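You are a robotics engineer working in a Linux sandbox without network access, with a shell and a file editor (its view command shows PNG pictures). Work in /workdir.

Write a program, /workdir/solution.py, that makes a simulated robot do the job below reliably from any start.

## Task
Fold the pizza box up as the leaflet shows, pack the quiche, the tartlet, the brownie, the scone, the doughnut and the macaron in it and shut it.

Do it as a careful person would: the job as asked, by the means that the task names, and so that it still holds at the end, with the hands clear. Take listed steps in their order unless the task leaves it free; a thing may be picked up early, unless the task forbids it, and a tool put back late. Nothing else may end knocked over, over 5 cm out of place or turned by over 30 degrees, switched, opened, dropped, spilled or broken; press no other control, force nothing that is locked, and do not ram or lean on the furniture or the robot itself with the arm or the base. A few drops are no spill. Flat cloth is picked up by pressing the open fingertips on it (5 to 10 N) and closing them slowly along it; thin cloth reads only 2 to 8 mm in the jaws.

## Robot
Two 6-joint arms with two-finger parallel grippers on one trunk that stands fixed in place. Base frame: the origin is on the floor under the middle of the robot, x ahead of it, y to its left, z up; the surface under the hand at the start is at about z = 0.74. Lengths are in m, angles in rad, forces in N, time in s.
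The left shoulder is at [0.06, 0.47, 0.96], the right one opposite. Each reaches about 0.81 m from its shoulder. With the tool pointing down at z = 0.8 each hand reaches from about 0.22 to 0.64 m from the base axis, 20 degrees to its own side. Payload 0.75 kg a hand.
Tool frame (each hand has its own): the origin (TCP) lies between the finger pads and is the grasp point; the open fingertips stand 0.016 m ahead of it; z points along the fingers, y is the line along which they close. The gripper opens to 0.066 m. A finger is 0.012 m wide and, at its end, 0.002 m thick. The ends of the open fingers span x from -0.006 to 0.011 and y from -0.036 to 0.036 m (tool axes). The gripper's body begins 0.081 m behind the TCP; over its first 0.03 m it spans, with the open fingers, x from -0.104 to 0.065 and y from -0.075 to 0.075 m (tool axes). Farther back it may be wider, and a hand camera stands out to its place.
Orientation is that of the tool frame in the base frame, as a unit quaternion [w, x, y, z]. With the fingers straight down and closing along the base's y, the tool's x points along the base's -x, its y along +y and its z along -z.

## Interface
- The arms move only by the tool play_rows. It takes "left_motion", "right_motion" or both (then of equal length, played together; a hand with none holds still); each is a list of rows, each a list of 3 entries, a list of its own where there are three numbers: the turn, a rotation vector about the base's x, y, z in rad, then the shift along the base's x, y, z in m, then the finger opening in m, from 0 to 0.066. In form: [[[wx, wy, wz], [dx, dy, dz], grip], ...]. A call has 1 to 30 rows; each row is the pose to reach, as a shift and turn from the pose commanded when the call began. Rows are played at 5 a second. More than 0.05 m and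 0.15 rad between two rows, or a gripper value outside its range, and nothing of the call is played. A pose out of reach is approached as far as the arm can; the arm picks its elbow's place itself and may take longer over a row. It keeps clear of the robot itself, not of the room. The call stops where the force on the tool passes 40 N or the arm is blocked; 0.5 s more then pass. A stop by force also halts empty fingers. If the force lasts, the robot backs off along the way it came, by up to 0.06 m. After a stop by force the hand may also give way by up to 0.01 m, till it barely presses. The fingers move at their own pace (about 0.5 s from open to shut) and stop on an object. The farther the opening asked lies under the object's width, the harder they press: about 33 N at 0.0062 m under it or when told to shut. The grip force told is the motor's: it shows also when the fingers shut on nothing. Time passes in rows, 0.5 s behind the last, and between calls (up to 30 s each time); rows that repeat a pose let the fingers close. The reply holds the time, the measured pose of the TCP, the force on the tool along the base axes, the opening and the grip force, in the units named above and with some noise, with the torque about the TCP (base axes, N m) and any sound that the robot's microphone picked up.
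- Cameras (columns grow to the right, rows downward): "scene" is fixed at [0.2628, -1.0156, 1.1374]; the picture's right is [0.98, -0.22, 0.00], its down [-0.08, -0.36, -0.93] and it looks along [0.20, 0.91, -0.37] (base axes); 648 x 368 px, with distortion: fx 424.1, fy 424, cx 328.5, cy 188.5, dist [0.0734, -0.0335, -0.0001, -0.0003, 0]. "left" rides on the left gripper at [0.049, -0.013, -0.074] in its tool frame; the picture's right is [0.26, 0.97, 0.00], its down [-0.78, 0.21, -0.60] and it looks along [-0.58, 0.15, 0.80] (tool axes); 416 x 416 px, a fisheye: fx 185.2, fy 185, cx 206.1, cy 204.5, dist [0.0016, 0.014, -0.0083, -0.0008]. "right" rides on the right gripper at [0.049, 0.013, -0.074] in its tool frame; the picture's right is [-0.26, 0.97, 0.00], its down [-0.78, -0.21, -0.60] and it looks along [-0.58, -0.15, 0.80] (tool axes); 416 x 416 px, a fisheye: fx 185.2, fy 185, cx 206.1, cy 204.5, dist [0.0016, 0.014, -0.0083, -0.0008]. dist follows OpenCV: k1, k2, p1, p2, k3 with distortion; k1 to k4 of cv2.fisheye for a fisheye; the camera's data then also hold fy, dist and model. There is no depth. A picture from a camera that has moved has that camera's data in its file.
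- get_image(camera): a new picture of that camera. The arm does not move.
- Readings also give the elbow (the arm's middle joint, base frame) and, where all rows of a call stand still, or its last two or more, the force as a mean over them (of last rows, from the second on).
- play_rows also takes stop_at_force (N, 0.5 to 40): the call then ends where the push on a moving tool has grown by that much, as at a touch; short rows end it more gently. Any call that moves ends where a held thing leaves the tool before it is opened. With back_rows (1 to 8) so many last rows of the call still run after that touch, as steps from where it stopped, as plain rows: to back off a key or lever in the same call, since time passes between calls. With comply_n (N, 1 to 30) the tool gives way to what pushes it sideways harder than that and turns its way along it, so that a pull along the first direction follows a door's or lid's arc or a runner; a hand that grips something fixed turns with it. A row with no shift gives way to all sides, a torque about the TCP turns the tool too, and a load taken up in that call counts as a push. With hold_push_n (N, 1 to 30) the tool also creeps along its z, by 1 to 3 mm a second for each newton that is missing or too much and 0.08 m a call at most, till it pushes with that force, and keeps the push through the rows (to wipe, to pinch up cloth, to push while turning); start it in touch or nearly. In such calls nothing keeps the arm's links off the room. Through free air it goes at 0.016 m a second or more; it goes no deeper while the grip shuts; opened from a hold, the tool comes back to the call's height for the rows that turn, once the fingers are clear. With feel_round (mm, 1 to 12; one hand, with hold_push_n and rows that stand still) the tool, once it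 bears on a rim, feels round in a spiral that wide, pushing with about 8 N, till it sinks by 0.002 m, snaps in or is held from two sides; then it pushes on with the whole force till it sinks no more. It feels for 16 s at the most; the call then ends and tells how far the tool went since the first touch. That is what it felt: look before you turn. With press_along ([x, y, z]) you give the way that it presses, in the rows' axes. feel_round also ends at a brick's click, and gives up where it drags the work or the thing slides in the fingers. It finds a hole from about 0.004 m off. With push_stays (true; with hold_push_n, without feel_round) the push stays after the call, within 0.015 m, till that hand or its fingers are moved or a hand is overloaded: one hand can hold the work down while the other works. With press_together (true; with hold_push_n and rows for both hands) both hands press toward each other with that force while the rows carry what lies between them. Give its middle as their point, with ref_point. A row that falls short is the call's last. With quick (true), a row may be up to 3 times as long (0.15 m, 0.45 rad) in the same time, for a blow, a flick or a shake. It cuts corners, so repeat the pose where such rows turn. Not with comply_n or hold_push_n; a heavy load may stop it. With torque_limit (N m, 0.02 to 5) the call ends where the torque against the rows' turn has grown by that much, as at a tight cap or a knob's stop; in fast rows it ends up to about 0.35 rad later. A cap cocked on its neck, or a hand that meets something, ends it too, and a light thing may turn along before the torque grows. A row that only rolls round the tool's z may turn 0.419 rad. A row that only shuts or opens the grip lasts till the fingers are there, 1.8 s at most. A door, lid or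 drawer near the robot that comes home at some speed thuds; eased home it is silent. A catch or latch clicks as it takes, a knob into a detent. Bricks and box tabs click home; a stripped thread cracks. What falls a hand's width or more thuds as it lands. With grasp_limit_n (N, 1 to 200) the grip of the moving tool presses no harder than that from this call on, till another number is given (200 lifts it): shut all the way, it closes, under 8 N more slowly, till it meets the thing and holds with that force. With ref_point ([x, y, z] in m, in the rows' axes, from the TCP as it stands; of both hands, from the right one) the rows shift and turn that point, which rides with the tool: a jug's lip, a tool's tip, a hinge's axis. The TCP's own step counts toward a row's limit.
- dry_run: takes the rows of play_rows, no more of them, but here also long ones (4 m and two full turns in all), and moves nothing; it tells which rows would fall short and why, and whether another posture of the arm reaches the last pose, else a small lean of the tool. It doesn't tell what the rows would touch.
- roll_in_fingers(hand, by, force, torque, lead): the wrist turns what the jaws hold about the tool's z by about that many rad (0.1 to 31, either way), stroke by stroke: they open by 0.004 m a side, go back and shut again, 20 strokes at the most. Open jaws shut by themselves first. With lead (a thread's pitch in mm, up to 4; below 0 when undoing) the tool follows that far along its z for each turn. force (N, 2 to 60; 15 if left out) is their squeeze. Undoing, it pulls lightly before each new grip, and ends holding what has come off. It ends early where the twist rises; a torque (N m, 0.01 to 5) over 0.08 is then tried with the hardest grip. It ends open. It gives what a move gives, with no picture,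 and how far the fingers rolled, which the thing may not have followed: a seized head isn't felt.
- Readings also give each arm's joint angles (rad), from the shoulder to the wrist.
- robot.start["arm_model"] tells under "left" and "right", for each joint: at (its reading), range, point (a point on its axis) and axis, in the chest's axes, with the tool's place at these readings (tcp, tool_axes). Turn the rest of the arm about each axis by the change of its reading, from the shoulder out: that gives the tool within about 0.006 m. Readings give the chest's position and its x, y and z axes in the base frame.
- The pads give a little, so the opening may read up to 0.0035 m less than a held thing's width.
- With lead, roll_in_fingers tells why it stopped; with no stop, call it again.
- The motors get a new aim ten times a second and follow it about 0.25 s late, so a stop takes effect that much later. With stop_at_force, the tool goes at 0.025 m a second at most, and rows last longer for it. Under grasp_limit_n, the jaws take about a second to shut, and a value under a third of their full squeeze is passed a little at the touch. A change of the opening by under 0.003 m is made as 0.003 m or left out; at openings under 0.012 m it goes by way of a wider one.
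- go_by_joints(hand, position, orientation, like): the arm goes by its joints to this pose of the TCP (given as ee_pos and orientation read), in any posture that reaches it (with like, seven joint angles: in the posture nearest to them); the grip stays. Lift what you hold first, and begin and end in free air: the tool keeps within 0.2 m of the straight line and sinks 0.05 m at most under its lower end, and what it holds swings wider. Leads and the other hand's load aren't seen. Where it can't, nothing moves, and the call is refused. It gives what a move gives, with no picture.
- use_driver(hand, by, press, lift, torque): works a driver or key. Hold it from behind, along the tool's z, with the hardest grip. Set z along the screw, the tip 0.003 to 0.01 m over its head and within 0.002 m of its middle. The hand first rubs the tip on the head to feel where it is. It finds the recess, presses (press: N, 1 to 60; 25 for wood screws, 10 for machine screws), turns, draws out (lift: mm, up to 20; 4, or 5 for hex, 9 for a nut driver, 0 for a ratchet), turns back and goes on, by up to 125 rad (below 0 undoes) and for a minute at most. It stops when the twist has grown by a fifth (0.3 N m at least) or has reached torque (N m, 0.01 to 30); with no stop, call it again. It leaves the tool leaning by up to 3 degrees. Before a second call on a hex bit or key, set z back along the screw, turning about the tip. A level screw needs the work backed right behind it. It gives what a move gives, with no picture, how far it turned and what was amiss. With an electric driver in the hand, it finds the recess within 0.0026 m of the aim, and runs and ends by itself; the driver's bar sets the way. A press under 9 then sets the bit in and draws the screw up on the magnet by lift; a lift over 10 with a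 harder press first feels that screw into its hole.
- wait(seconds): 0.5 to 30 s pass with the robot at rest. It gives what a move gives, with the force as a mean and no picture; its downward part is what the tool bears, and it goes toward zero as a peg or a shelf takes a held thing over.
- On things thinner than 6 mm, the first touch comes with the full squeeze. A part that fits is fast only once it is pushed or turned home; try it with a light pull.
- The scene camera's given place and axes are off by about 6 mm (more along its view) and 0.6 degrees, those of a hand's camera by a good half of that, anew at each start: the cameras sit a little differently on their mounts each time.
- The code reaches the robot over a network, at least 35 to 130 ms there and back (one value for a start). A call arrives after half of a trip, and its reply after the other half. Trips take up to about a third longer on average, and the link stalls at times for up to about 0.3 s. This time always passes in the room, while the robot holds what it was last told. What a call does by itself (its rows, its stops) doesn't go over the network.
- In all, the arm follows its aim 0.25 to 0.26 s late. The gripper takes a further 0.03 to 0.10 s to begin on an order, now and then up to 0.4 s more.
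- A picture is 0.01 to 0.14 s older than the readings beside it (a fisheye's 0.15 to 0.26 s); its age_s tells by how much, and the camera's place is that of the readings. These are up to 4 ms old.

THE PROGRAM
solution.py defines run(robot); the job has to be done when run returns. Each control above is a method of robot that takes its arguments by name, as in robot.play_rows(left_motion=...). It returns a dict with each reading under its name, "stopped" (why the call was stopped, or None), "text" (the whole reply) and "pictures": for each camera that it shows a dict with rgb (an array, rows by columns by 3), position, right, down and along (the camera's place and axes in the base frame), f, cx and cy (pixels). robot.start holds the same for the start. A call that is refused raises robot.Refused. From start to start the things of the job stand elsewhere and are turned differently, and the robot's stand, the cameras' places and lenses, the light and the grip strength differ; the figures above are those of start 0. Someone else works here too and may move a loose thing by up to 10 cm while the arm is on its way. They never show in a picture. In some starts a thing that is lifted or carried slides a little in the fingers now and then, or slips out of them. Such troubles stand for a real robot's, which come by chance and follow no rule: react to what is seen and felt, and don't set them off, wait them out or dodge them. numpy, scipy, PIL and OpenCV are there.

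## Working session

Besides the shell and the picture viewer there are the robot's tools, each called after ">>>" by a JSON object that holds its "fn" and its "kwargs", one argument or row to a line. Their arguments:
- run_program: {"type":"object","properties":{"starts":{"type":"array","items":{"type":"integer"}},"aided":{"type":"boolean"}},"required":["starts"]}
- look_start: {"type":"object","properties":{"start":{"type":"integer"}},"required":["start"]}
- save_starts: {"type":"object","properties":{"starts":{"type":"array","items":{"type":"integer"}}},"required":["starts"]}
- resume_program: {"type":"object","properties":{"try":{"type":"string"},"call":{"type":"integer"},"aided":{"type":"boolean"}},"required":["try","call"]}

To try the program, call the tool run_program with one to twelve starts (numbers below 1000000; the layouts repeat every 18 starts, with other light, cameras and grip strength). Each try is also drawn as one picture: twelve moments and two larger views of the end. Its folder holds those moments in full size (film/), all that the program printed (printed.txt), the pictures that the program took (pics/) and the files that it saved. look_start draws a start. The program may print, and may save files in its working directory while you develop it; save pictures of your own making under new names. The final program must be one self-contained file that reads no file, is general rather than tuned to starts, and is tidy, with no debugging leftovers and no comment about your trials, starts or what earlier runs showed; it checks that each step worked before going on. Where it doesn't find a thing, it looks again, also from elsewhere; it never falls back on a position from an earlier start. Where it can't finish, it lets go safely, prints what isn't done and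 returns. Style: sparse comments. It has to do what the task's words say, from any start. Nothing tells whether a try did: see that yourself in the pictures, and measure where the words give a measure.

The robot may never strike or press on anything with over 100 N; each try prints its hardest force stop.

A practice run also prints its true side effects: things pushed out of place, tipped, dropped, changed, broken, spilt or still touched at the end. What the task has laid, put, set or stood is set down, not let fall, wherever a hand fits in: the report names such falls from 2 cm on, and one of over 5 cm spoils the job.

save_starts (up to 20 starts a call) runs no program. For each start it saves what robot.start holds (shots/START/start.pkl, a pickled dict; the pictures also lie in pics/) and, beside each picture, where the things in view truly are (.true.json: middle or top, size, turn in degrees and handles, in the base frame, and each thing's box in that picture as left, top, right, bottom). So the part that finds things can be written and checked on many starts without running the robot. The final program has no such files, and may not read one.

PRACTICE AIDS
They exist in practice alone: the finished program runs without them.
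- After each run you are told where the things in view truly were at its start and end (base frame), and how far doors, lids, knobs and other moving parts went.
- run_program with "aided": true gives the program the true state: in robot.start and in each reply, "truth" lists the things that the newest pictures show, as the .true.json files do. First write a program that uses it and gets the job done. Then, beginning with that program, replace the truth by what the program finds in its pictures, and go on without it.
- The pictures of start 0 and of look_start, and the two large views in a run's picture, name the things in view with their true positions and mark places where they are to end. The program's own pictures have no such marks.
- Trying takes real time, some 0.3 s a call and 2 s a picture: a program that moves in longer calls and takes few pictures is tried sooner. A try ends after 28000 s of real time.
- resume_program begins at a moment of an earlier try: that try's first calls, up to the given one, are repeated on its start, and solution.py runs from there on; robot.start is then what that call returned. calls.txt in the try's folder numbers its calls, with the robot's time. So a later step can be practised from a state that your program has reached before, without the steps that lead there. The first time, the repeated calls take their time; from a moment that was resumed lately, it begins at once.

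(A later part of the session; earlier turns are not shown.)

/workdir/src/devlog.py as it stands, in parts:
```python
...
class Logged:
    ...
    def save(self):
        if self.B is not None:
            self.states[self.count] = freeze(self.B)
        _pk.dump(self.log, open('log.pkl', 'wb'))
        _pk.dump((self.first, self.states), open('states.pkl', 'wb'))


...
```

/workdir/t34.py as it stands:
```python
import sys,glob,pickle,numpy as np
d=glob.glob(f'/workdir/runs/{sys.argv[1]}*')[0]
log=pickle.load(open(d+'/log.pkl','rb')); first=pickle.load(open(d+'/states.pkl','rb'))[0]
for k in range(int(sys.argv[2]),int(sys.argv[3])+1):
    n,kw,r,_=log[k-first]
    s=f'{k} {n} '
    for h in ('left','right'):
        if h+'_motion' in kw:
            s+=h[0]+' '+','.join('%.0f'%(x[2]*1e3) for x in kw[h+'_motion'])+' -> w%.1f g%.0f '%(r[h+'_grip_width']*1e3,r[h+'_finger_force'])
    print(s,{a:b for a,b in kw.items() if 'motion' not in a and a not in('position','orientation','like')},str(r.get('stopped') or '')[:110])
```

```bash
cd /workdir && cat src/work.py
```

```text
PARKED = {h: frame(aim(-EZ, -EX), (0.28, -s * 0.33, 0.98)) for h, s in SIGN.items()}
PITCHES = np.arange(-0.6, 0.61, 0.15)
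CORNER = 0.0049 * EX
SPANS = 0, 0.05, 0.13


def leaning(hand, point, tilt, spin=0.0):
    """Tool axes that lean away from the shoulder, with the jaws level and the camera underneath."""
    out = rz(spin) @ unit((point - SHOULDER[hand]) * [1, 1, 0])
    return aim(out * np.sin(tilt) - EZ * np.cos(tilt), -out)


def standing(R, point):
    """The tool pose that has the low edge of its fingertips at `point`."""
    return held(R, point, TIP - CORNER * np.clip(8 * R[2, 0], -1, 1))


def crowding(hand, busy, margin=0.04):
    """A penalty on a hand's pose for being near the poses `busy` of the other."""
    others = np.vstack([balls(OTHER[hand], T, OPEN) for T in busy])
    return lambda T: 30 * max(0, margin - gap(balls(hand, T, 0), others))


class Worker(Body):
    """Looking, choosing postures, holding and shifting the box, and trying again."""

    def __init__(self, robot):
        super().__init__(robot)
        self.unsure, self.food, self.placed = {}, {}, {}
        self.board, self.slack, self.held = None, 1.0, None

    def calibrate(self, view):
        if view.hand != 'scene':
            self.world.arrive(view.hand, view.q)
            arm = self.arm[view.hand]
            if min(arm.width, arm.grip) > 0.03 and arm.squeeze < 2:
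                self.world.see_fingers(view, arm.width)
        return view

    def study(self, view, spans=SPANS):
        """Fit the box to a picture, also allowing that it has been moved; false if it isn't seen."""
        world = self.world
        self.calibrate(view)
        world.loosen()
        x, P = world.x, world.P
        best = 0.35, x, P, None
        tried = []  #dev
        for span in spans:
            world.x, world.P = x.copy(), P.copy()
            if span > 0.1:
                world.loosen(0.05, 0.2)
            score, settled = world.fit(view, self.unsure, span)
            tried.append((score, world.expected))  #dev
            score -= 1.5 * span + 0.01 * max(0, world.surprise(x, P) - 8)
            best = max(best, (score, world.x, world.P, settled), key=lambda k: k[0])
            if best[0] > 0.6:
                break
        _, world.x, world.P, settled = best
        doubts = world.doubtful(view) - {*self.unsure, *WALL} if settled is not None and view.hand != 'scene' else ()
        if doubts:
            before, score = (world.x, world.P), world.agreement(view)
            world.x, world.P = world.x.copy(), world.P.copy()
            was = world.angles  #dev
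            world.loosen(0.01, 0.02)
            if world.fit(view, {n: (world.angles[n], 0.3) for n in doubts})[0] < score + 0.05:
                world.x, world.P = before
            print('  doubts', {n: (round(np.degrees(was[n])), round(np.degrees(world.angles[n]))) for n in doubts})  #dev
        looked(self, view, tried, settled)  #dev
        self.unsure = {n: guess for n, guess in self.unsure.items() if n not in (settled or ())}
        return settled is not None

    def look(self, hand):
        """Check that the box is where the move was planned for."""
        before, view = self.world.get('box'), self.picture(hand)
        pinned = self.held or self.arm[OTHER[hand]].load.any()
        if not self.study(view, SPANS[:1] if pinned else SPANS):
            raise Trouble('the box is not seen')
        if np.abs((self.world.get('box') - before) * (1, 1, 0.12)).max() > 0.025:
            raise Trouble('the box has moved')
        return view

    def glance(self, hand, **guesses):
        """See what a move has done to the box."""
        self.world.loosen(0.01, 0.04)
        if not self.study(self.picture(hand)):
            self.survey()

    def expect(self, name, angle, spread=0.3):
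        self.unsure[name] = angle, spread
        self.world.set_angle(name, angle, 0.01)

    def vantages(self, hands, point, distance=0.15, lean=0.5):
        """Poses to look at a point from, the easiest first."""
        poses = [(h, held(leaning(h, point, tilt, spin), point, distance * EZ), abs(tilt - lean) + 0.3 * abs(spin))
                 for h, tilt, spin in product(hands, (0.2, 0.55, 0.9), (0, -0.8, 0.8))]
        rated = [(self.cost(h, [T], margin=0.04, tips=0) + bias, h, T) for h, T, bias in poses]
        return [(h, T) for cost, h, T in sorted(rated, key=lambda k: k[0]) if cost < 3]

    def survey(self):
        """Look at the box from one side after another, till it and the creases last worked on are known."""
        frames, seen = self.world.frames(), False
        name = next(iter(self.unsure), 'base')
        point = apply(frames[name], vec(*np.mean(PANELS[name][3], 0), 0))
        for hand in HANDS:
            self.clear(hand)
        for k, (hand, T) in enumerate(self.vantages(HANDS, point)[:4]):
            self.park(OTHER[hand])
            self.travel(hand, T, OPEN)
            seen |= self.study(self.picture(hand))
            if seen and (k or not self.unsure):
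                break
        if not seen:
            for hand in HANDS:
                self.park(hand)
            self.discover([self.picture(c) for c in ('scene', 'right', 'left')])
        self.unsure = {}

    def discover(self, views):
        """Find the box anywhere before the robot, and the board."""
        world = self.world
        world.forget(world.at['box'], (0.42, -0.18, 0), 0.1)
        world.forget(world.at['box'], world.locate(views, 0.24), (0.02, 0.02, 0.05))
        if sum(self.study(view, (0, 0.08)) for view in views) < 2:
            raise Trouble('the box is not found')
        self.board = find_board(world, views)
        self.obstruct()

    def obstruct(self, *leave):
        """List what the hands have to keep off, besides the box."""
        self.food.update({name: (apply(self.world.box, point), 0.0) for name, point in self.placed.items()})
        ring = np.array([(np.cos(a), np.sin(a)) for a in np.arange(8) * np.pi / 4])
        beyond_box = frame(ry(np.pi / 2), (0.6, -0.3, TABLE + 0.1)), np.array([(.1, -.25), (.1, .25), (-.1, .25), (-.1, -.25)])
        self.fixtures = [beyond_box, (self.board if self.food else raised(self.board, 0.026), BOARD)]
        self.fixtures += [(frame(p=p + k * PASTRIES[n][1] * EZ), ring * 0.027)
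                          for n, (p, _) in self.food.items() if n not in leave for k in (0.3, 1)]

    def angle(self, *names):
        """The sum of these creases' angles, as seen."""
        if set(names) & set(self.unsure):
            self.survey()
        return sum(self.world.angles[n] for n in names)

    def attempt(self, what, done, action, tries):
        self.slack = 1.0
        for k in range(tries + 1):
            try:
                if done():
                    return True
                if k < tries:
                    tell(self, f'== {what}')  #dev
                    action()
            except (Trouble, ValueError, self.robot.Refused) as trouble:
                print(f'{what}: {trouble}')
                self.recover()
        return False

    def recover(self):
        for _ in range(2):
            try:
                return self.survey()
            except (Trouble, ValueError, self.robot.Refused) as trouble:
                print(f'looking again: {trouble}')

    def clear(self, hand):
        """Let go and draw back, if the hand is down at the work."""
        arm = self.arm[hand]
        T = arm.pose
        if hand == 'right' and self.held:
            self.leave_side()
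        elif T[2, 3] < TABLE + 0.07 or self.room(hand, [T], arm.width) < 0.005:
            with suppress(Trouble):
                wider = arm.width + 0.015 * (arm.grip > 0 or arm.width > 0.001)
                self.play(hand, [raised(T, 0.004)] * 6, [arm.grip] * 3 + [wider] * 3)
            with suppress(Trouble):
                self.play(hand, through([T, backed(T, 0.06), frame(p=(0, -0.02 * SIGN[hand], 0.03)) @ backed(T, 0.06)]))

    def park(self, hand):
        if np.linalg.norm(self.arm[hand].pose[:3, 3] - PARKED[hand][:3, 3]) > 0.04:
            self.travel(hand, PARKED[hand])

    def choose(self, options, path, bias, margin=0.004, **room):
        """The option (a hand, and more) whose path is easiest and clearest."""
        rated = []
        for option in sorted(options, key=lambda k: bias(*k)):
            if rated and bias(*option) > min(rated)[0]:
                break
            poses = path(*option)
            rated.append((self.cost(option[0], poses, margin=margin, **room) + bias(*option), len(rated), option, poses))
        cost, _, option, poses = min(rated)
        print('  chose', *[np.round(k, 2) if not isinstance(k, str) else k for k in option], f'cost {cost:.2f} strain {strain(option[0], poses):.2f}')  #dev
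        if strain(option[0], poses) > 1.3:
            self.slack *= 0.5
            raise Trouble('out of reach')
        return option

    def bear_down(self, hand, T, force):
        self.play(hand, [T] * 4, loads=[wrench(T, -f * EZ) for f in np.linspace(2, force, 4)])
        arm = self.arm[hand]
        higher = apply(arm.pose, TIP)[2] - apply(T, TIP)[2]
        if abs(higher) > 0.003: print(f'  touch {higher * 1e3:.0f}')  #dev
        if higher < -0.012:
            raise Trouble('nothing is under the fingertips')
        if higher < -0.002:
            self.play(hand, [raised(T, max(higher, -0.008))] * 2, loads=wrench(T, -force * EZ))

    def lift_off(self, hand, height=0.08):
        T = self.arm[hand].goal
        self.play(hand, [raised(T, 0.002)] + line(T, raised(T, height)), free=True)

    def pin(self, hand, spots, busy):
        """Hold the box down with a fingertip, away from the poses `busy` of the other hand."""
        def path(hand, spot, tilt):
            point = apply(self.world.box, (*spot, 0.001))
            T = standing(leaning(hand, point, tilt), point)
            return [raised(T, 0.06), raised(T, 0.006), T]

        crowded = crowding(hand, busy)
        how = self.choose(product([hand], spots, np.arange(0, 0.81, 0.1)), path, lambda *k: abs(k[2] - 0.3) + crowded(path(*k)[2]), width=0)
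        self.travel(hand, path(*how)[0], 0.0)
        self.look(hand)
        self.move(hand, path(*how)[1], exact=0.002)
        self.bear_down(hand, path(*how)[2], 15)
        tell(self, 'pinned', hand)  #dev

    def board_edge(self, x, lane):
        """The board's least y within `lane` of x."""
        corners = apply(self.board, np.c_[BOARD, np.zeros(4)])
        rim = np.vstack([np.linspace(a, b, 20) for a, b in zip(corners, np.roll(corners, 1, 0))])
        return rim[np.abs(rim[:, 0] - x) < lane, 1].min(initial=1.0)

    def put(self, near, far, y, room, heading=0.0):
        """See that the box is between two x, at y but `room` short of the board, and turned to `heading` if it has a wall to turn it by.

        Tells how often it was moved.
        """
        for moves in range(3):
            x0, y0, yaw = self.world.get('box')
            walls = [n for n in SIDES if self.angle(n) > 1.15]
            x, turn = np.clip(x0, near + 0.005, far - 0.005), heading if walls else yaw
            y1 = min(y, self.board_edge(x, (0.115 if len(walls) == 2 else 0.16) + 0.1 * abs(turn)) - room - 0.04 * abs(turn))
            if (np.abs([x0 - x, y0 - y1 - 0.002, yaw - turn]) < self.slack * vec(0.012, 0.017, 0.1)).all():
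                return moves
            stops = [(x0, min(y0, y1), yaw), (x, min(y0, y1), turn), (x, y1, turn)]
            boxes = [frame(rz(a), (x, y, TABLE + CARD / 2)) for x, y, a in stops]
            self.park('left')
            self.pull(walls, boxes) if walls else self.drag(boxes)
            self.world.forget(self.world.at['box'], stops[-1], (0.02, 0.02, 0.1))
            tell(self, f'put at {np.round(stops[-1], 3)}', 'right')  #dev
            self.glance('right')
        return 3

    def drag(self, boxes):
        """Slide the flat blank through these poses under a fingertip."""
        self.pin('right', [(np.clip(0.36 - boxes[0][0, 3], -0.02, 0.04), 0)], [PARKED['left']])
        hold = inv(self.world.box) @ self.arm['right'].goal
        poses = through([box @ hold for box in [self.world.box] + boxes], 0.012)
        self.play('right', poses, loads=[wrench(T, -12 * EZ) for T in poses])
        self.lift_off('right')

    def pull(self, walls, boxes):
        """Slide the box through these poses by one of its side walls."""
        self.play('right', through(self.take_side(walls, boxes), 0.01, 0.04), free=True)
        self.leave_side()

    def take_side(self, walls, boxes, spots=(0,), busy=(PARKED['left'],)):
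        """Grip a side wall from above; tells the tool's poses for the box as it lies and as in `boxes`."""
        def path(hand, wall, v, c, pitch):
            first, hold = [held(rx(pitch) @ aim(-EZ, c * EY), vec(u if wall == 'side+' else -u, v, 0.028))
                           for u in (0.0965 + 0.04 * np.cos(self.world.angles[wall]), 0.0965)]
            return [raised(self.world.box @ first, 0.05)] + [box @ hold for box in [self.world.box] + boxes]

        crowded = crowding('right', busy, 0.022)
        how = self.choose(product(['right'], walls, spots, (-1, 1), PITCHES), path,
                          lambda *k: 1.5 * abs(k[4]) + 5 * abs(k[2]) + crowded(path(*k)[1]), margin=-1)
        self.travel('right', path(*how)[0], 0.04)
        self.look('right')
        poses = path(*how)[1:]
        self.play('right', [raised(path(*how)[0], -0.02), poses[0]], free=True)
        self.play('right', poses[:1] * 3, 0.0, grasp_limit_n=20)
        self.held = how[1], self.world.angles[how[1]]
        self.world.set_angle(how[1], 1.56, 0.02)
        self.world.loosen(0.004)
        return poses

    def leave_side(self):
        T, (wall, angle), self.held = self.arm['right'].goal, self.held, None
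        self.world.set_angle(wall, angle, 0.05)
        self.play('right', [T] * 3 + line(T, raised(T, 0.07)), 0.04)
```

```bash
cd /workdir && cat src/fold.py
```

```text
FLAT = 0.36
LENGTH = {'side': 0.0496, 'wing': 0.0418, 'flap': 0.0416}
SPOTS = {'side': (0, -0.03, 0.03, -0.06, 0.06), 'wing': (-0.01, -0.04, 0.02), 'flap': (0, -0.03, 0.03)}


def along(a):
    return vec(np.cos(a), np.sin(a))


def outward(a):
    return vec(np.sin(a), -np.cos(a))


def finger(F, c, pitch, x, z, roll, w):
    """The tool across the crease F, with the low corner of its inner fingertip at (x, z); c tells which way round it is."""
    R = ry(-roll) @ rx(pitch) @ aim(-EZ, c * EY)
    return F @ held(R, vec(x, 0, z), TIP - np.clip(c * pitch * 10, -1, 1) * CORNER - c * w / 2 * EY)


class Fold:
    """One fingertip holds the card down inside a crease while the other bends the panel beyond it."""

    def __init__(self, job, name, hand, c, pitch, s):
        self.job, self.name, self.hand, self.c, self.pitch, self.s = job, name, hand, c, pitch, s
        self.arm, self.length, self.floor = job.arm[hand], LENGTH[name.strip('+-')], 0.0
        self.update()

    def update(self):
        world = self.job.world
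        self.F, self.rest = world.crease(self.name, self.s), world.angles[self.name]
        self.flat = self.rest < FLAT
        self.start = max(0, self.rest - 0.07) if self.flat else self.rest

    def at(self, a, z, roll, w):
        return finger(self.F, self.c, self.pitch, -a, z + self.floor, roll, w)

    def tip(self, w):
        return TIP - self.c * w / 2 * EY

    def bear(self, a, states, force, grips=None, drag=0.0, **options):
        """Play (roll, opening) states with the inner fingertip pressing; then take its height as the card's."""
        arm, poses = self.arm, [self.at(a, CARD / 2, *k) for k in states]
        widths = [w for _, w in states]
        loads = [wrench(T, -f * EZ - drag * self.F[:3, 0], self.tip(w)) for T, f, w in zip(poses, np.broadcast_to(force, len(poses)), widths)]
        self.job.play(self.hand, poses, widths if grips is None else grips, loads, **options)
        higher = apply(arm.pose, self.tip(arm.width))[2] - apply(poses[-1], self.tip(widths[-1]))[2]
        self.floor, arm.wanted = np.clip(self.floor + higher, -0.005, 0.005), arm.q

    def inside(self):
        """How far the inner fingertip is from the crease."""
        return -apply(inv(self.F) @ self.arm.pose, self.tip(self.arm.width))[0]

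    def plan(self, want, a=None):
        """The inner fingertip's distance from the crease, the angle that can be reached, and (roll, opening) by angle."""
        length, start = self.length, self.start
        a = a or min(0.0605 - length * np.cos(start), length + 0.004)
        most = min(0.87, np.arcsin(min(1, 0.026 / a)))

        def edge(t):
            return vec(a, -CARD / 2) + length * along(t) + 0.0015 * outward(t)

        def state(t):
            roll = min(max(np.interp(t, angles, stuck), 0.65 * (t - start - 0.6)), most)
            w = edge(t) @ along(roll) if t - roll < np.pi / 2 else (0.0015 + a * np.sin(t)) / np.sin(t - roll)
            return roll, min(OPEN, w)

        # While the edge sticks to the outer pad, the hand has to roll along with it.
        up, angles = edge(start)[1] + 0.0025 * self.flat, np.linspace(start, np.pi, 80)
        edges = vec(a, -CARD / 2) + (length * along(angles.clip(0, 2)) + 0.0015 * outward(angles.clip(0, 2))).T
        stuck = np.maximum.accumulate(np.arctan2(edges[:, 1], edges[:, 0]) - np.arcsin((up / np.linalg.norm(edges, axis=1)).clip(-1, 1)))
        locked = angles[(stuck > most) & (angles - most < 1.05)]
        return a, min(want, *locked, most + np.arccos(max(-1, (0.003 - a * np.cos(most)) / length))), state

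    def path(self, want):
        a, end, state = self.plan(want)
        return [self.at(a, 0.06, 0, OPEN)] + [self.at(a, 0, *state(t)) for t in np.linspace(self.start, end, 6)]

    def catch(self, a, w, press):
        """Find the roll at which the outer fingertip skims the table, and shut on the card's edge."""
        job, arm, roll, wide = self.job, self.arm, -0.045, min(OPEN, w + 0.005)
        for _ in range(3):
            job.move(self.hand, self.at(a, 0.009, roll, wide), wide, exact=0.0015)
            self.bear(a, [(roll, wide)] * 3, [1, 4, 6])
            self.bear(a, [(roll, x) for x in (wide, wide, w + 0.002, w, w)], press, [wide] + [0] * 4, grasp_limit_n=6)
            tell(job, f'catch {roll:.3f} floor {self.floor * 1e3:.1f} (w{w * 1e3:.0f}) a{self.inside() * 1e3:.0f}', self.hand)  #dev
            if arm.squeeze > 3 and arm.width > self.length - 0.003:
                return roll
            roll += 0.015 if self.inside() < a - 0.0025 else -0.015
            self.bear(a, [(roll, x) for x in np.linspace(arm.width + 0.003, wide, 3)], [6, 3, 0])
            job.move(self.hand, self.at(a, 0.03, roll, wide))
            job.look(self.hand)
            self.update()
        raise Trouble('the edge slips from the finger')

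    def bend(self, want, hold=0):
        job, hand, arm, press = self.job, self.hand, self.arm, 27
        job.travel(hand, self.at(self.plan(want)[0], 0.035 + 0.03 * np.sin(self.rest), 0, OPEN), OPEN)
        job.look(hand)
        self.update()
        a, end, state = self.plan(want)
        last, w, below = self.start, state(self.start)[1], 0
        if self.flat:
            below = self.catch(a, w, press) - state(last)[0]
            a, end, state = self.plan(self.start + 1, np.clip(self.inside(), 0.002, a))
        else:
            job.move(hand, self.at(a, 0.008, 0, OPEN), exact=0.0015)
            self.bear(a, [(0, OPEN)] * 3, [1, 4, 6])
            self.bear(a, [(0, x) for x in (OPEN, w + 0.002, w)], press, [OPEN, w, w - 0.005], grasp_limit_n=6)
        # A side that is nipped flat bends its ears outward.
        holding, narrowest = True, max(0.0125, state(want)[1] - 0.002) if 'side' in self.name else 0.0
        while holding and last < end - 0.05:
            if self.flat and last == self.start:
                angles, squeeze = last + vec(0.03, 0.06, 0.07, 0.07), 6
            elif self.flat:
                # The more the hand rolls, the more its own press shuts the jaws.
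                angles, squeeze = np.r_[last, np.linspace(last, last + 0.31, 9)], np.interp(last - self.start, [0.07, 0.38, 0.69], [14, 9, 5])
            else:
                angles = np.linspace(last, min(end, last + 0.55), 7)[1:]
                squeeze = np.interp(last - state(last)[0], [0.8, 1.2], [5, 20])
            states, last = [(r + below, x) for r, x in map(state, angles)], angles[-1]
            nip = 0.002 if angles[0] - states[0][0] > 0.95 else 0.016 if self.flat else 0.008
            self.expect(last)
            grips = [max(narrowest, min(x - nip, max(arm.grip, arm.width - 0.002))) for _, x in states]
            self.bear(a, states, press, grips, 10 * (self.flat and last < 1.2), grasp_limit_n=float(squeeze))
            tell(job, f'bend {np.degrees(last):.0f} r{states[-1][0]:.2f} (w{states[-1][1] * 1e3:.0f}) a{self.inside() * 1e3:.0f}', hand)  #dev
            holding = arm.squeeze > 3 or arm.width > states[-1][1] - 0.012
        if not holding:
            self.expect(angles[0])
        elif hold and last > 2.2:
            self.bear(a, states[-1:] * 4, press, max(narrowest, states[-1][1] - 0.008))
            tell(job, 'nipped', hand)  #dev
            job.take(job.robot.wait(seconds=hold))
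        self.release(max(0, state(last)[0]), last > 1.6)
        job.glance(hand)

    def expect(self, bent):
        """Where the panel should spring back to."""
        self.job.expect(self.name, max(self.rest, 0.55 * (bent - 0.26)), 0.3 if bent > 0.6 else 0.1)

    def release(self, roll, unroll):
        """Lift the fingertips before the jaws open, so that the inner one doesn't dig into the card."""
        a, w, end = self.inside(), self.arm.width, 0 if unroll else roll
        self.floor = max(self.floor, -0.002)
        self.job.play(self.hand, [self.at(a, z, roll, w) for z in (0.001, 0.003, 0.006)])
        states = np.linspace((0.006, roll, min(OPEN, self.arm.width + 0.003)), (0.006, end, OPEN), 8)
        away = [self.at(a + 0.006 * end, 0.025, end, OPEN), self.at(a, 0.065, 0, OPEN), self.at(a + 0.05, 0.09, 0, OPEN)]
        away = [self.at(a, 0.009, end, OPEN), away[0]] + through(away)
        self.job.play(self.hand, [self.at(a, *k) for k in states] + away, [k[2] for k in states] + [OPEN] * len(away), free=True)


def on_inner(front, top, inner, r):
    """A point on the outer face of the inner wall, seen along the front crease."""
    return 0.05 * along(front) + 0.007 * along(front + top) + r * along(front + top + inner) + 0.0015 * outward(front + top + inner)


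def on_lid(back, lid, r, off=0.0):
    """A point on the outer face of the lid, or `off` it, seen along the back crease."""
    return 0.05 * along(back) + r * along(back + lid) + (0.0015 + off) * outward(back + lid)


def on_flap(back, lid, flap, r, off=0.0015):
    return on_lid(back, lid, 0.1935, -0.0015) + r * along(back + lid + flap) + off * outward(back + lid + flap)


def jaws(outer, tilt, push=(0, 0), w=OPEN):
    """Both fingertips and their pushes, from the outer one, seen along the front crease."""
    return np.array([outer, outer + w * vec(-np.cos(tilt), np.sin(tilt)), push, (0, 0)])


def straddle(F, c, pitch, state):
    """The tool's pose, opening and load for such a state."""
    outer, inner, *pushes = state
    w = np.linalg.norm(inner - outer)
    T = finger(F, c, pitch, *inner, -np.arctan2(inner[1] - outer[1], outer[0] - inner[0]), w)
    return T, w, sum(wrench(T, F[:3, :3] @ vec(f[0], 0, f[1]), TIP + side * c * w / 2 * EY) for f, side in zip(pushes, (1, -1)))


def raising(front0, top, inner):
    """The outer fingertip goes under the inner wall's edge, stands the front wall up and creases its top."""
    def scoop(front):
        lean = np.interp(front, [0.5, 1.2], [0.42, 0.62])
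        curl = np.clip(front / 0.28, 0, 1) * np.minimum(0.15 + 0.4 * vec(top, inner), 0.25)
        shape = front, top + curl[0], inner + curl[1]
        edge, a = on_inner(*shape, 0.0473), sum(shape)
        d = min((edge[1] - 0.002) / np.cos(lean), np.interp(front, [0.1, 0.5], [0.025, 0.019]))
        tip = edge - d * (vec(np.sin(lean), np.cos(lean)) if a < np.pi / 2 - lean else along(a))
        push = outward(a) * np.interp(front, [0, 0.26, 1.2], [0, 2, 2.5]) + along(a) * np.interp(front, [0.15, 0.3], [2, 0])
        return jaws(tip, lean, -push)

    def crease(t):
        i = inner + 0.2
        return jaws(on_inner(1.56, t, i, np.interp(t, [0.3, 1.0], [0.027, 0.022])), 0.7, -7 * outward(1.56 + t + i))

    x, z = np.maximum(on_inner(front0, top, inner, 0.0473) - (0, 0.02), (-1, 0.002))
    states = [jaws(vec(x + out, z + up), 0.42) for out, up in ((0.012, 0.05), (0.012, 0), (-0.011, 0))]
    states += [scoop(f) for f in (0.12, 0.2, 0.3, 0.5, 0.75, 1.0, 1.2) if f > front0]
    return states + [crease(t) for t in np.linspace(top + 0.15, max(1.45, top + 0.5), 6)]


def rolling(front0, top0, inner0):
    """One fingertip backs the front wall while the other rolls the inner wall over and down."""
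    def state(front, top, inner, bend=1.0, back=0.0):
        a, r = front + top + inner, np.interp(top + inner, [1.2, 1.6], [0.025, 0.031])
        tip = on_inner(front, top, inner, r) + back * outward(a)
        low = np.interp(top + inner, [1.3, 2.2, 3.14], [0.036, 0.03, 0.023])
        d = tip - low * along(front) - 0.0015 * outward(front)
        tilt = np.arctan2(d[1], -d[0])
        push = -outward(a) * bend * 0.12 / r
        backing = -outward(front) * max(0, 0.12 - tip[0] * push[1] + tip[1] * push[0]) / low * (tilt < 0.8)
        return np.array([tip + min(OPEN, np.linalg.norm(d)) * along(-min(tilt, 0.8)), tip, backing, push])

    states = [state(front0, top0, inner0, 0, 0.015)]
    states.insert(0, states[0] + [(0, 0.05), (0, 0.05), (0, 0), (0, 0)])
    states += [state(front0 + k * (1.47 - front0), top0 + 0.15 * k, inner0 + 0.08 * k, 0.5 * k) for k in np.linspace(0, 1, 5)]
    first = min(top0 + inner0 + 0.23, 1.85)
    for both in np.linspace(first + 0.17, 2.55, max(2, round((2.55 - first) / 0.17))):
        top = np.interp(both, [first, 1.9, 3.14], [min(top0 + 0.15, 1.4), 1.4, 1.55])
        states.append(state(np.interp(both, [2, 2.9], [1.47, 1.55]), top, both - top))
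    return states


def tucking(lid, flap, r=0.028, push=1.0):
    """One fingertip on the lid and the other on its flap, seen along the back crease."""
    back = np.pi / 2
    return np.array([on_lid(back, lid, 0.166), on_flap(back, lid, flap, r), -outward(back + lid) * 2 * push,
                     -outward(back + lid + flap) * 0.16 / r * push])


def pressing(lid, force=2.0):
    """One fingertip on the lid and the other clear of the front wall."""
    tip = on_lid(np.pi / 2, lid, 0.166)
    return np.array([tip, tip - (0.058, 0.014), (0, -force), (0, 0)])


def ear_pose(world, name, c, pitch, roll, angle, up=0.0, returning=False):
    """The pose and opening with one fingertip behind the side wall and the other on its ear."""
    sx, sy = (1 if name[-1] == '+' else -1), (1 if name[0] == 'f' else -1)
    R = ry(sx * roll) @ rx(pitch) @ aim(-EZ, c * EY)
    side = 1.58 if returning else np.interp(angle, [1.3, 2.0], [world.angles['side' + name[-1]], 1.55])
    u = 0.046 * np.sin(angle) - 0.008 * np.clip(1.8 - angle, 0, 1)
    v = 0.046 * np.cos(angle) + 0.009 - np.interp(angle, [1.6, 2.8], [0, 0.004])
    w = np.clip(u + (0.002 if returning else np.interp(angle, [1.4, 2.0], [0.02, 0.002])), 0.002, OPEN)
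    point = vec(sx * (0.0965 + 0.042 * np.cos(side) - u), sy * (0.098 + v), 0.042 * np.sin(side) + u * np.cos(side) + up)
    return world.box @ held(R, point, TIP - 0.016 * EZ - sx * np.sign(R[0, 1]) * w / 2 * EY), w
```

```bash
cd /workdir && python3 t34.py 101_start12 26 48 | cut -c1-260; ls runs/101_start12/pics | head -30
```

```text
26 play_rows r 66 -> w65.8 g0  {} 
27 play_rows r 66,66,66 -> w65.8 g1  {} 
28 play_rows r 66,0,0,0,0 -> w61.9 g0  {'grasp_limit_n': 6} stopped in row 2 (right hand): the force on the tool passed its limit at 43 N (the readings are from after the
29 play_rows r 0,0,0,66,66,66 -> w65.8 g0  {} 
30 play_rows r 66,66,66,66 -> w65.8 g0  {} 
31 go_by_joints  {'hand': 'right'} 
32 play_rows r 66 -> w65.8 g0  {} 
33 get_image  {'camera': 'right'} 
34 go_by_joints  {'hand': 'right'} 
35 play_rows r 66 -> w65.8 g0  {} 
36 get_image  {'camera': 'right'} 
37 play_rows r 66 -> w65.8 g0  {} 
38 play_rows r 66,66,66 -> w65.8 g0  {} 
39 play_rows r 66,0,0,0,0 -> w58.5 g5  {'grasp_limit_n': 6} 
40 play_rows r 37,37,37,37 -> w58.2 g5  {'grasp_limit_n': 6.0} 
41 play_rows r 37,37,37,37,37,37,37,37,36,36 -> w56.9 g13  {'grasp_limit_n': 14.0} 
42 play_rows r 36,36,36,36,36,36,36,36,36,36 -> w54.9 g7  {'grasp_limit_n': 9.0} 
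43 play_rows r 36,36,35,35,35,35,35,35,35,34 -> w52.8 g5  {'grasp_limit_n': 5.0} 
44 play_rows r 34,34,34 -> w37.4 g0  {} stopped in row 3 (right hand): the held thing left the tool; the commanded pose is now the measured one
45 play_rows r 34 -> w35.4 g1  {} 
46 play_rows r 38,42,46,50,54,58,62,66,66,66,66,66,66,66,66,66,66,66,66,66,66 -> w65.8 g0  {} 
47 get_image  {'camera': 'right'} 
48 go_by_joints  {'hand': 'right'} 
000_left.json
000_left.png
000_right.json
000_right.png
000_scene.json
000_scene.png
006_right.json
006_right.png
015_right.json
015_right.png
018_right.json
018_right.png
026_right.json
026_right.png
029_right.json
029_right.png
040_right.json
040_right.png
044_right.json
044_right.png
058_right.json
058_right.png
062_right.json
062_right.png
066_right.json
066_right.png
070_right.json
070_right.png
073_right.json
073_right.png
```

```bash
cd /workdir && cat src/arm.py
```

```text
STIFFNESS = vec(108, 312, 212, 67, 138, 31)
FRICTION = vec(4.5, 11.7, 6.5, 2.8, 3, 4) * 1e-3
SCATTER = vec(1.3, 1.3, 2.2, 3, 3.5, 3.5) * 1e-3
SLACK = vec(1.2, 1.2, 2, 3, 3, 3) * 1e-3
DECK = (0.175, 0.84)
FINGER = np.array([(.003, .003, .008, .006), (.002, .006, -.007, .010), (0, .009, -.025, .015), (0, .012, -.048, .022)])
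PALM = np.array([(.05, 0, -.08, .025), (-.083, 0, -.115, .03), (-.045, 0, -.125, .025), (0, 0, -.13, .036), (0, 0, -.17, .04),
                 (0, 0, -.21, .04), (.005, .02, -.095, .026), (.005, -.02, -.095, .026)])
BULK = np.vstack([PALM[:2], [(.005, s * .055, -.092, .022) for s in (-1, 1)]])
OTHER = dict(zip(HANDS, HANDS[::-1]))


class Trouble(Exception):
    """A step went wrong and may be tried again."""


def sag(hand, q):
    T, on, axes = chain(hand, q)
    return (np.cross(T[:3, 3] - 0.1 * T[:3, 2] - on, EZ) * axes).sum(1) * vec(0, .044, .04, .09, .06, 0)


def held(R, point, local=TIP):
    """The tool pose with these axes that has the tool's point `local` at `point`."""
    return frame(R, point - R @ local)


def raised(T, height):
    return frame(T[:3, :3], T[:3, 3] + height * EZ)


def line(A, B, step=0.03, turn=0.1):
    n = int(max(np.linalg.norm(B[:3, 3] - A[:3, 3]) / step, np.linalg.norm(logr(B[:3, :3] @ A[:3, :3].T)) / turn)) + 1
    return [blend(A, B, k / n) for k in range(1, n + 1)]


def through(poses, step=0.03, turn=0.1):
    return [T for A, B in zip(poses, poses[1:]) for T in line(A, B, step, turn)]


def backed(T, distance):
    return T @ frame(p=(0, 0, -distance))


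def wrench(T, force, at=TIP):
    return np.r_[force, np.cross(T[:3, :3] @ at, force)]


def deck_gap(spheres):
    return (np.hypot((spheres[:, 0] - DECK[0]).clip(0), (spheres[:, 2] - DECK[1]).clip(0)) - spheres[:, 3]).min()


def strain(hand, poses):
    """How awkward the worst stretch of this path is; over 1 it can't be played."""
    worst, q = 0, None
    for T in poses[:1] + through(poses, 0.06, 0.25):
        last, q = q, ik(hand, T, q)
        worst = max(worst, (stretch(hand, T) - 0.53) / 0.06, (0.4 - np.minimum(q - Q_LOW, Q_HIGH - q).min()) / 0.3,
                    (0.45 - q[4]) / 0.4, 0 if last is None else (np.abs(q - last).max() - 0.3) / 0.5,
                    (0.016 - deck_gap(np.c_[apply(T, BULK[:, :3]), BULK[:, 3]])) / 0.013)
    return worst


def balls(hand, T, width):
    """Spheres that stand for the hand and forearm, from the fingertips back."""
    fingers = [(x, s * (width / 2 + y), z, r) for x, y, z, r in FINGER for s in (-1, 1)]
    tool = np.vstack([fingers, [(.005, s * max(.04, width / 2 + .021), -.092, .022) for s in (-1, 1)], PALM])
    on = chain(hand, ik(hand, T))[1]
    return np.vstack([np.c_[apply(T, tool[:, :3]), tool[:, 3]], np.c_[np.linspace(on[3], on[2], 6)[1:], np.full(5, .04)]])


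def gap(a, b):
    return (np.linalg.norm(a[:, None, :3] - b[:, :3], axis=2) - a[:, None, 3] - b[:, 3]).min()


def slab_gap(spheres, T, shape):
    """The least distance from spheres to a flat convex outline in the frame T."""
    p = apply(inv(T), spheres[:, :3])
    return (np.hypot(beyond(p, shape).clip(0), p[:, 2]) - spheres[:, 3]).min()


def whole_arm(hand, T, width):
    on = chain(hand, ik(hand, T))[1]
    return np.vstack([balls(hand, T, width), np.c_[np.linspace(on[2], on[0] - 0.1 * EZ, 9), np.full(9, .05)]])


class Arm:
    """Turns true tool poses into commands, allowing for sag, friction, play and the force to be put on."""

    def __init__(self, hand, world, reply):
        self.hand, self.world = hand, world
        self.way, self.grip, self.extra = np.zeros(6), OPEN, np.zeros(6)
        self.lag = np.c_[np.zeros(6), FRICTION]
        self.doubt = np.array([np.diag([0.004**2, (0.25 * f)**2]) for f in FRICTION])
        self.take(reply)
        self.relax()
        self.resync()

    def take(self, reply):
        self.read = tool_frame(reply, self.hand)
        self.q = joints(reply, self.hand)
        if stretch(self.hand, self.read) < 0.59 and abs(self.q[4]) > 0.3:
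            self.q = ik(self.hand, self.read, self.q)
        self.width = reply[self.hand + '_grip_width']
        self.squeeze = reply[self.hand + '_finger_force']
        self.force = np.array(reply.get(self.hand + '_mean force', reply[self.hand + '_wrist_force']))

    def relax(self):
        self.command = fk(self.hand, self.q + 0.9 * sag(self.hand, self.q))

    def resync(self):
        self.goal, self.wanted, self.load, self.extra = self.pose, self.q.copy(), np.zeros(6), np.zeros(6)
        self.doubt[:, 0, 0] += 0.006**2

    @property
    def pose(self):
        return self.world.tool(self.hand, self.q, self.way, self.read)

    def plan(self, poses, loads):
        """For each pose: the command, and what the joints should then read."""
        rows, way = [], self.way
        wanted = self.wanted if self.load.any() or self.extra.any() else self.q
        active = np.full(6, self.extra.any())
        for T, load in zip(poses, loads):
            q = ik(self.hand, T, wanted)
            step = q - self.world.error(self.hand, q, way) - wanted
            moves = (step * way > 0) & (active | (np.abs(step) > SLACK / 2)) | (np.abs(step) > SLACK * np.where(active, 0.5, 1.5))
            way, active = np.where(moves, np.sign(step), way), active | moves
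            wanted = np.where(moves, q - self.world.error(self.hand, q, way), wanted)
            push = jacobian(self.hand, q).T @ load / STIFFNESS
            aimed = wanted + sag(self.hand, wanted) + self.lag[:, 0] + self.lag[:, 1] * np.where(active, way, np.clip(2 * push / FRICTION, -0.7, 0.7)) + push + self.extra
            rows.append((fk(self.hand, aimed), way, wanted, T, load))
        return rows

    def learn(self, before):
        """After a move through free air: how far each joint rests behind its command."""
        behind = ik(self.hand, self.command, self.q) - self.q - sag(self.hand, self.q)
        self.doubt[:, 0, 0] += min(0.005 * np.linalg.norm(self.q - before), 0.004)**2
        for j in np.flatnonzero(np.abs(self.q - before) > 0.004):
            h = vec(1, self.way[j])
            spread = h @ self.doubt[j] @ h + SCATTER[j]**2
            gain = self.doubt[j] @ h / spread
            self.lag[j] += gain * np.clip(behind[j] - h @ self.lag[j], -3 * spread**0.5, 3 * spread**0.5)
            self.doubt[j] -= np.outer(gain, h @ self.doubt[j])


class Body:
    def __init__(self, robot):
        self.robot, self.world = robot, World()
        self.arm = {h: Arm(h, self.world, robot.start) for h in HANDS}
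        self.sounds, self.fixtures = [], []

    def take(self, reply):
        for arm in self.arm.values():
            arm.take(reply)
        self.sounds += [str(v) for k, v in reply.items() if 'sound' in k or 'hear' in k]

    def play(self, hand, poses, grips=None, loads=None, free=False, firm=0.0, carrying=False, **options):
        """Move a hand through true poses, with an opening and a push for each or for all."""
        arm, other, n = self.arm[hand], self.arm[OTHER[hand]], len(poses)
        grips = np.broadcast_to(arm.grip if grips is None else grips, n).clip(0, OPEN)
        arm.extra = np.clip(arm.extra + firm * (arm.wanted - arm.q), -0.08, 0.08) if firm else np.zeros(6)
        todo = list(zip(arm.plan(poses, np.broadcast_to(0.0 if loads is None else loads, (n, 6))), grips))
        while todo:
            rows, kept, before = [], other.command, arm.q
            for row, grip in todo:
                rows += [((C, *row[1:]), grip) for C in line(rows[-1][0][0] if rows else arm.command, row[0], 0.048, 0.145)]
            part, todo = rows[:30], rows[30:]
            (_, arm.way, arm.wanted, arm.goal, arm.load), arm.grip = part[-1]
            stop = self.send(hand, [(row[0], grip) for row, grip in part], **options)
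            gave = re.search(r'row (\d+).*left the tool', stop)
            if gave and not carrying:
                todo = rows[np.clip(int(gave[1]) - 1, 1, len(part)):]
                if other.load.any() or other.extra.any():
                    self.send(other.hand, [(C, other.grip) for C in line(other.command, kept, 0.048, 0.145)])
            elif stop:
                for arm in self.arm.values():
                    arm.resync()
                raise Trouble(stop)
        if free:
            arm.learn(before)

    def send(self, hand, rows, **options):
        """Play commanded poses and openings; tells why they were cut short. A stop relaxes both arms."""
        A = self.arm[hand].command
        motion = [[logr(C[:3, :3] @ A[:3, :3].T).tolist(), (C[:3, 3] - A[:3, 3]).tolist(), float(grip)] for C, grip in rows]
        reply = self.robot.play_rows(**{hand + '_motion': motion}, **options)
        self.take(reply)
        self.arm[hand].command = rows[-1][0]
        if reply['stopped']:
            print('  stop', hand, reply['stopped'][8:60])  #dev
            for arm in self.arm.values():
                arm.relax()
        return reply['stopped'] or ''.join(str(v) for k, v in reply.items() if 'out of reach' in k)

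    def move(self, hand, T, grip=None, step=0.03, exact=None, **options):
        """A straight move through free air; with `exact`, the fingertips end within about that of their place."""
        arm = self.arm[hand]
        poses = line(arm.goal, T, step)
        if exact and len(poses) > 1:
            poses.insert(-1, blend(poses[-2], T, 0.75))
        self.play(hand, poses, grip, free=True, **options)
        for _ in range(2 if exact else 0):
            if self.miss(hand) > exact:
                self.play(hand, [T], free=True)

    def miss(self, hand):
        arm = self.arm[hand]
        tips = [TIP + s * arm.width / 2 * EY for s in (-1, 1)]
        return np.linalg.norm(apply(arm.pose, tips) - apply(arm.goal, tips), axis=1).max()

    def room(self, hand, poses, width=OPEN, skip=(), tips=0, frames=None):
        """The least gap to anything, leaving out the panels `skip` and the first `tips` spheres of each finger."""
        spheres = np.vstack([balls(hand, T, w)[2 * tips:] for T, w in zip(poses, np.broadcast_to(width, len(poses)))])
        other, frames = self.arm[OTHER[hand]], frames or self.world.frames()
        gaps = [slab_gap(spheres, frames[n], PANELS[n][3]) for n in NAMES if n not in skip]
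        gaps += [(spheres[:, 2] - spheres[:, 3]).min() - TABLE, deck_gap(spheres)]
        gaps += [gap(spheres, balls(other.hand, other.pose, other.width)) - 0.01]
        return min(gaps + [slab_gap(spheres, T, shape) for T, shape in self.fixtures])

    def cost(self, hand, poses, width=OPEN, margin=0.012, tips=3, **options):
        awkward = strain(hand, poses)
        if awkward > 3:
            return 10 + awkward
        return awkward + 3 * max(0, awkward - 0.9) + max(0, margin - self.room(hand, poses, width, tips=tips, **options)) * 100

    def travel(self, hand, T, grip=None, **options):
        """To T by the safest of a few ways: out of the present place, across by the joints, and in."""
        arm = self.arm[hand]
        width = max(arm.width, grip or 0)

        def ways(X):
            return [[X]] + [[X, raised(X, h)] for h in (0.03, 0.07, 0.12, 0.2)] + \
                   [[X, backed(X, d), raised(backed(X, d), h)] for d in (0.04, 0.09) for h in (0, 0.06, 0.14)]

        def rated(X, w):
            least = min(0.015, self.room(hand, [X], w, tips=1) - 0.002)
            return [(max(0, strain(hand, P) - max(0.9, strain(hand, [X]))) * 10 + len(through(P)) * 0.01 +
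                     max(0, least - self.room(hand, [X] + through(P, 0.015), w, tips=1)) * 300, P) for P in ways(X)]

        def across(A, B):
            return [fk(hand, q) for q in np.linspace(ik(hand, A, arm.q), ik(hand, B), 14)]

        pairs = sorted(((a + b, out, back) for a, out in rated(arm.goal, arm.width) for b, back in rated(T, width)), key=lambda k: k[0])
        best = (np.inf,)
        for base, out, back in pairs:
            if base < best[0]:
                total = base + max(0, 0.03 - self.room(hand, across(out[-1], back[-1]), width)) * 60
                best = min(best, (total, out, back), key=lambda k: k[0])
        _, out, back = best
        if best[0] > 1.2: print('travel cost', hand, round(best[0], 2), len(out), len(back))  #dev
        if len(out) > 1:
            self.play(hand, through(out), free=True)
        try:
            self.jump(hand, back[-1])
        except self.robot.Refused:
            print('refused')  #dev
            self.play(hand, across(out[-1], back[-1]), free=True)
        if len(back) > 2:
            self.move(hand, back[1], grip)
        self.move(hand, T, grip, **options)

    def jump(self, hand, T):
        """Go by the joints, which also makes the commanded pose known again."""
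        arm = self.arm[hand]
        q = ik(hand, T) - self.world.error(hand, ik(hand, T), 0)
        q = q + sag(hand, q)
        C, before = fk(hand, q), arm.q
        x, y, z, w = Rot.from_matrix(C[:3, :3]).as_quat()
        self.take(self.robot.go_by_joints(hand=hand, position=C[:3, 3].tolist(), orientation=[w, x, y, z],
                                          like=np.insert(q, 2, 0).tolist()))
        arm.way = np.where(np.abs(arm.q - before) > 0.01, np.sign(arm.q - before), arm.way)
        arm.command, arm.goal, arm.wanted, arm.load, arm.extra = C, arm.pose, arm.q, np.zeros(6), np.zeros(6)
        arm.learn(before)

    def picture(self, camera):
        return self.view(self.robot.get_image(camera=camera)['pictures'][camera], camera)

    def view(self, cam, camera):
        spheres = np.vstack([whole_arm(h, a.pose, a.width) for h, a in self.arm.items() if h != camera])
        if camera == 'scene':
            return View(cam, camera).mask(camera_frame(cam), spheres)
        arm, mount = self.arm[camera], self.world.mount(camera)
        return View(cam, camera, arm.q, arm.way, arm.read).mask(arm.pose @ mount, spheres, mount, arm.width)
```

```bash
cd /workdir && python3 -c "
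from PIL import Image
ims=[Image.open(f'runs/101_start12/pics/{n}_right.png').resize((624,624)) for n in ('040','044')]
W=Image.new('RGB',(1248,624))
for i,m in enumerate(ims): W.paste(m,(624*i,0))
W.save('v/a.png')"; sed -n 38,52p runs/101_start12/calls.txt | cut -c1-220; cat t34.py; cat src/devlog.py
```

```text
38 46.8 s play_rows
39 53.1 s play_rows
40 54.5 s play_rows
41 57.6 s play_rows
42 60.1 s play_rows
43 62.7 s play_rows
44 64.4 s play_rows
45 65.2 s play_rows
46 70.0 s play_rows
47 70.0 s get_image
48 73.5 s go_by_joints
49 74.3 s play_rows
50 74.3 s get_image
51 79.8 s go_by_joints
52 80.5 s play_rows
import sys,glob,pickle,numpy as np
d=glob.glob(f'/workdir/runs/{sys.argv[1]}*')[0]
log=pickle.load(open(d+'/log.pkl','rb')); first=pickle.load(open(d+'/states.pkl','rb'))[0]
for k in range(int(sys.argv[2]),int(sys.argv[3])+1):
    n,kw,r,_=log[k-first]
    s=f'{k} {n} '
    for h in ('left','right'):
        if h+'_motion' in kw:
            s+=h[0]+' '+','.join('%.0f'%(x[2]*1e3) for x in kw[h+'_motion'])+' -> w%.1f g%.0f '%(r[h+'_grip_width']*1e3,r[h+'_finger_force'])
    print(s,{a:b for a,b in kw.items() if 'motion' not in a and a not in('position','orientation','like')},str(r.get('stopped') or '')[:110])


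import pickle as _pk, base64 as _b64, copy as _cp


class Logged:
    def __init__(self, robot):
        self.r, self.log, self.states, self.first = robot, [], {}, 0
        self.start, self.Refused = robot.start, robot.Refused
        self.log.append(('start', {}, robot.start, None))
        self.note, self.B = None, None

    def __getattr__(self, name):
        def call(**kw):
            if self.B is not None:
                self.states[self.count] = freeze(self.B)
            r = getattr(self.r, name)(**kw)
            self.log.append((name, kw, r, self.note))
            self.note = None
            return r
        return call

    @property
    def count(self):
        return self.first + len(self.log) - 1

    def save(self):
        if self.B is not None:
            self.states[self.count] = freeze(self.B)
        _pk.dump(self.log, open('log.pkl', 'wb'))
        _pk.dump((self.first, self.states), open('states.pkl', 'wb'))


def freeze(B):
    d = {k: v for k, v in vars(B).items() if k not in ('robot', 'world', 'arm')}
    return _pk.dumps(dict(body=d, world={k: v for k, v in vars(B.world).items() if k != 'debug'},
                          arm={h: {k: v for k, v in vars(a).items() if k != 'world'} for h, a in B.arm.items()}))


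def thaw(cls, robot, text):
    first, raw = _pk.loads(_b64.b64decode(text))
    s = _pk.loads(raw)
    B = cls.__new__(cls)
    s['body'].pop('packed', None)
    vars(B).update(s['body'])
    B.robot, B.world, B.arm = robot, World(), {}
    vars(B.world).update(s['world'])
    for h in HANDS:
        a = B.arm[h] = Arm.__new__(Arm)
        vars(a).update(s['arm'][h])
        a.world = B.world
        vars(a).setdefault('extra', np.zeros(6))
    robot.first = first
    vars(B).setdefault('fixtures', [])
    vars(B).setdefault('slack', 1.0)
    vars(B).setdefault('held', None)
    vars(B).setdefault('placed', {})
    vars(B).setdefault('touch_ups', dict.fromkeys(SIDES, 3))
    if B.arm['right'].grip > 0: B.held = None
    return B
```

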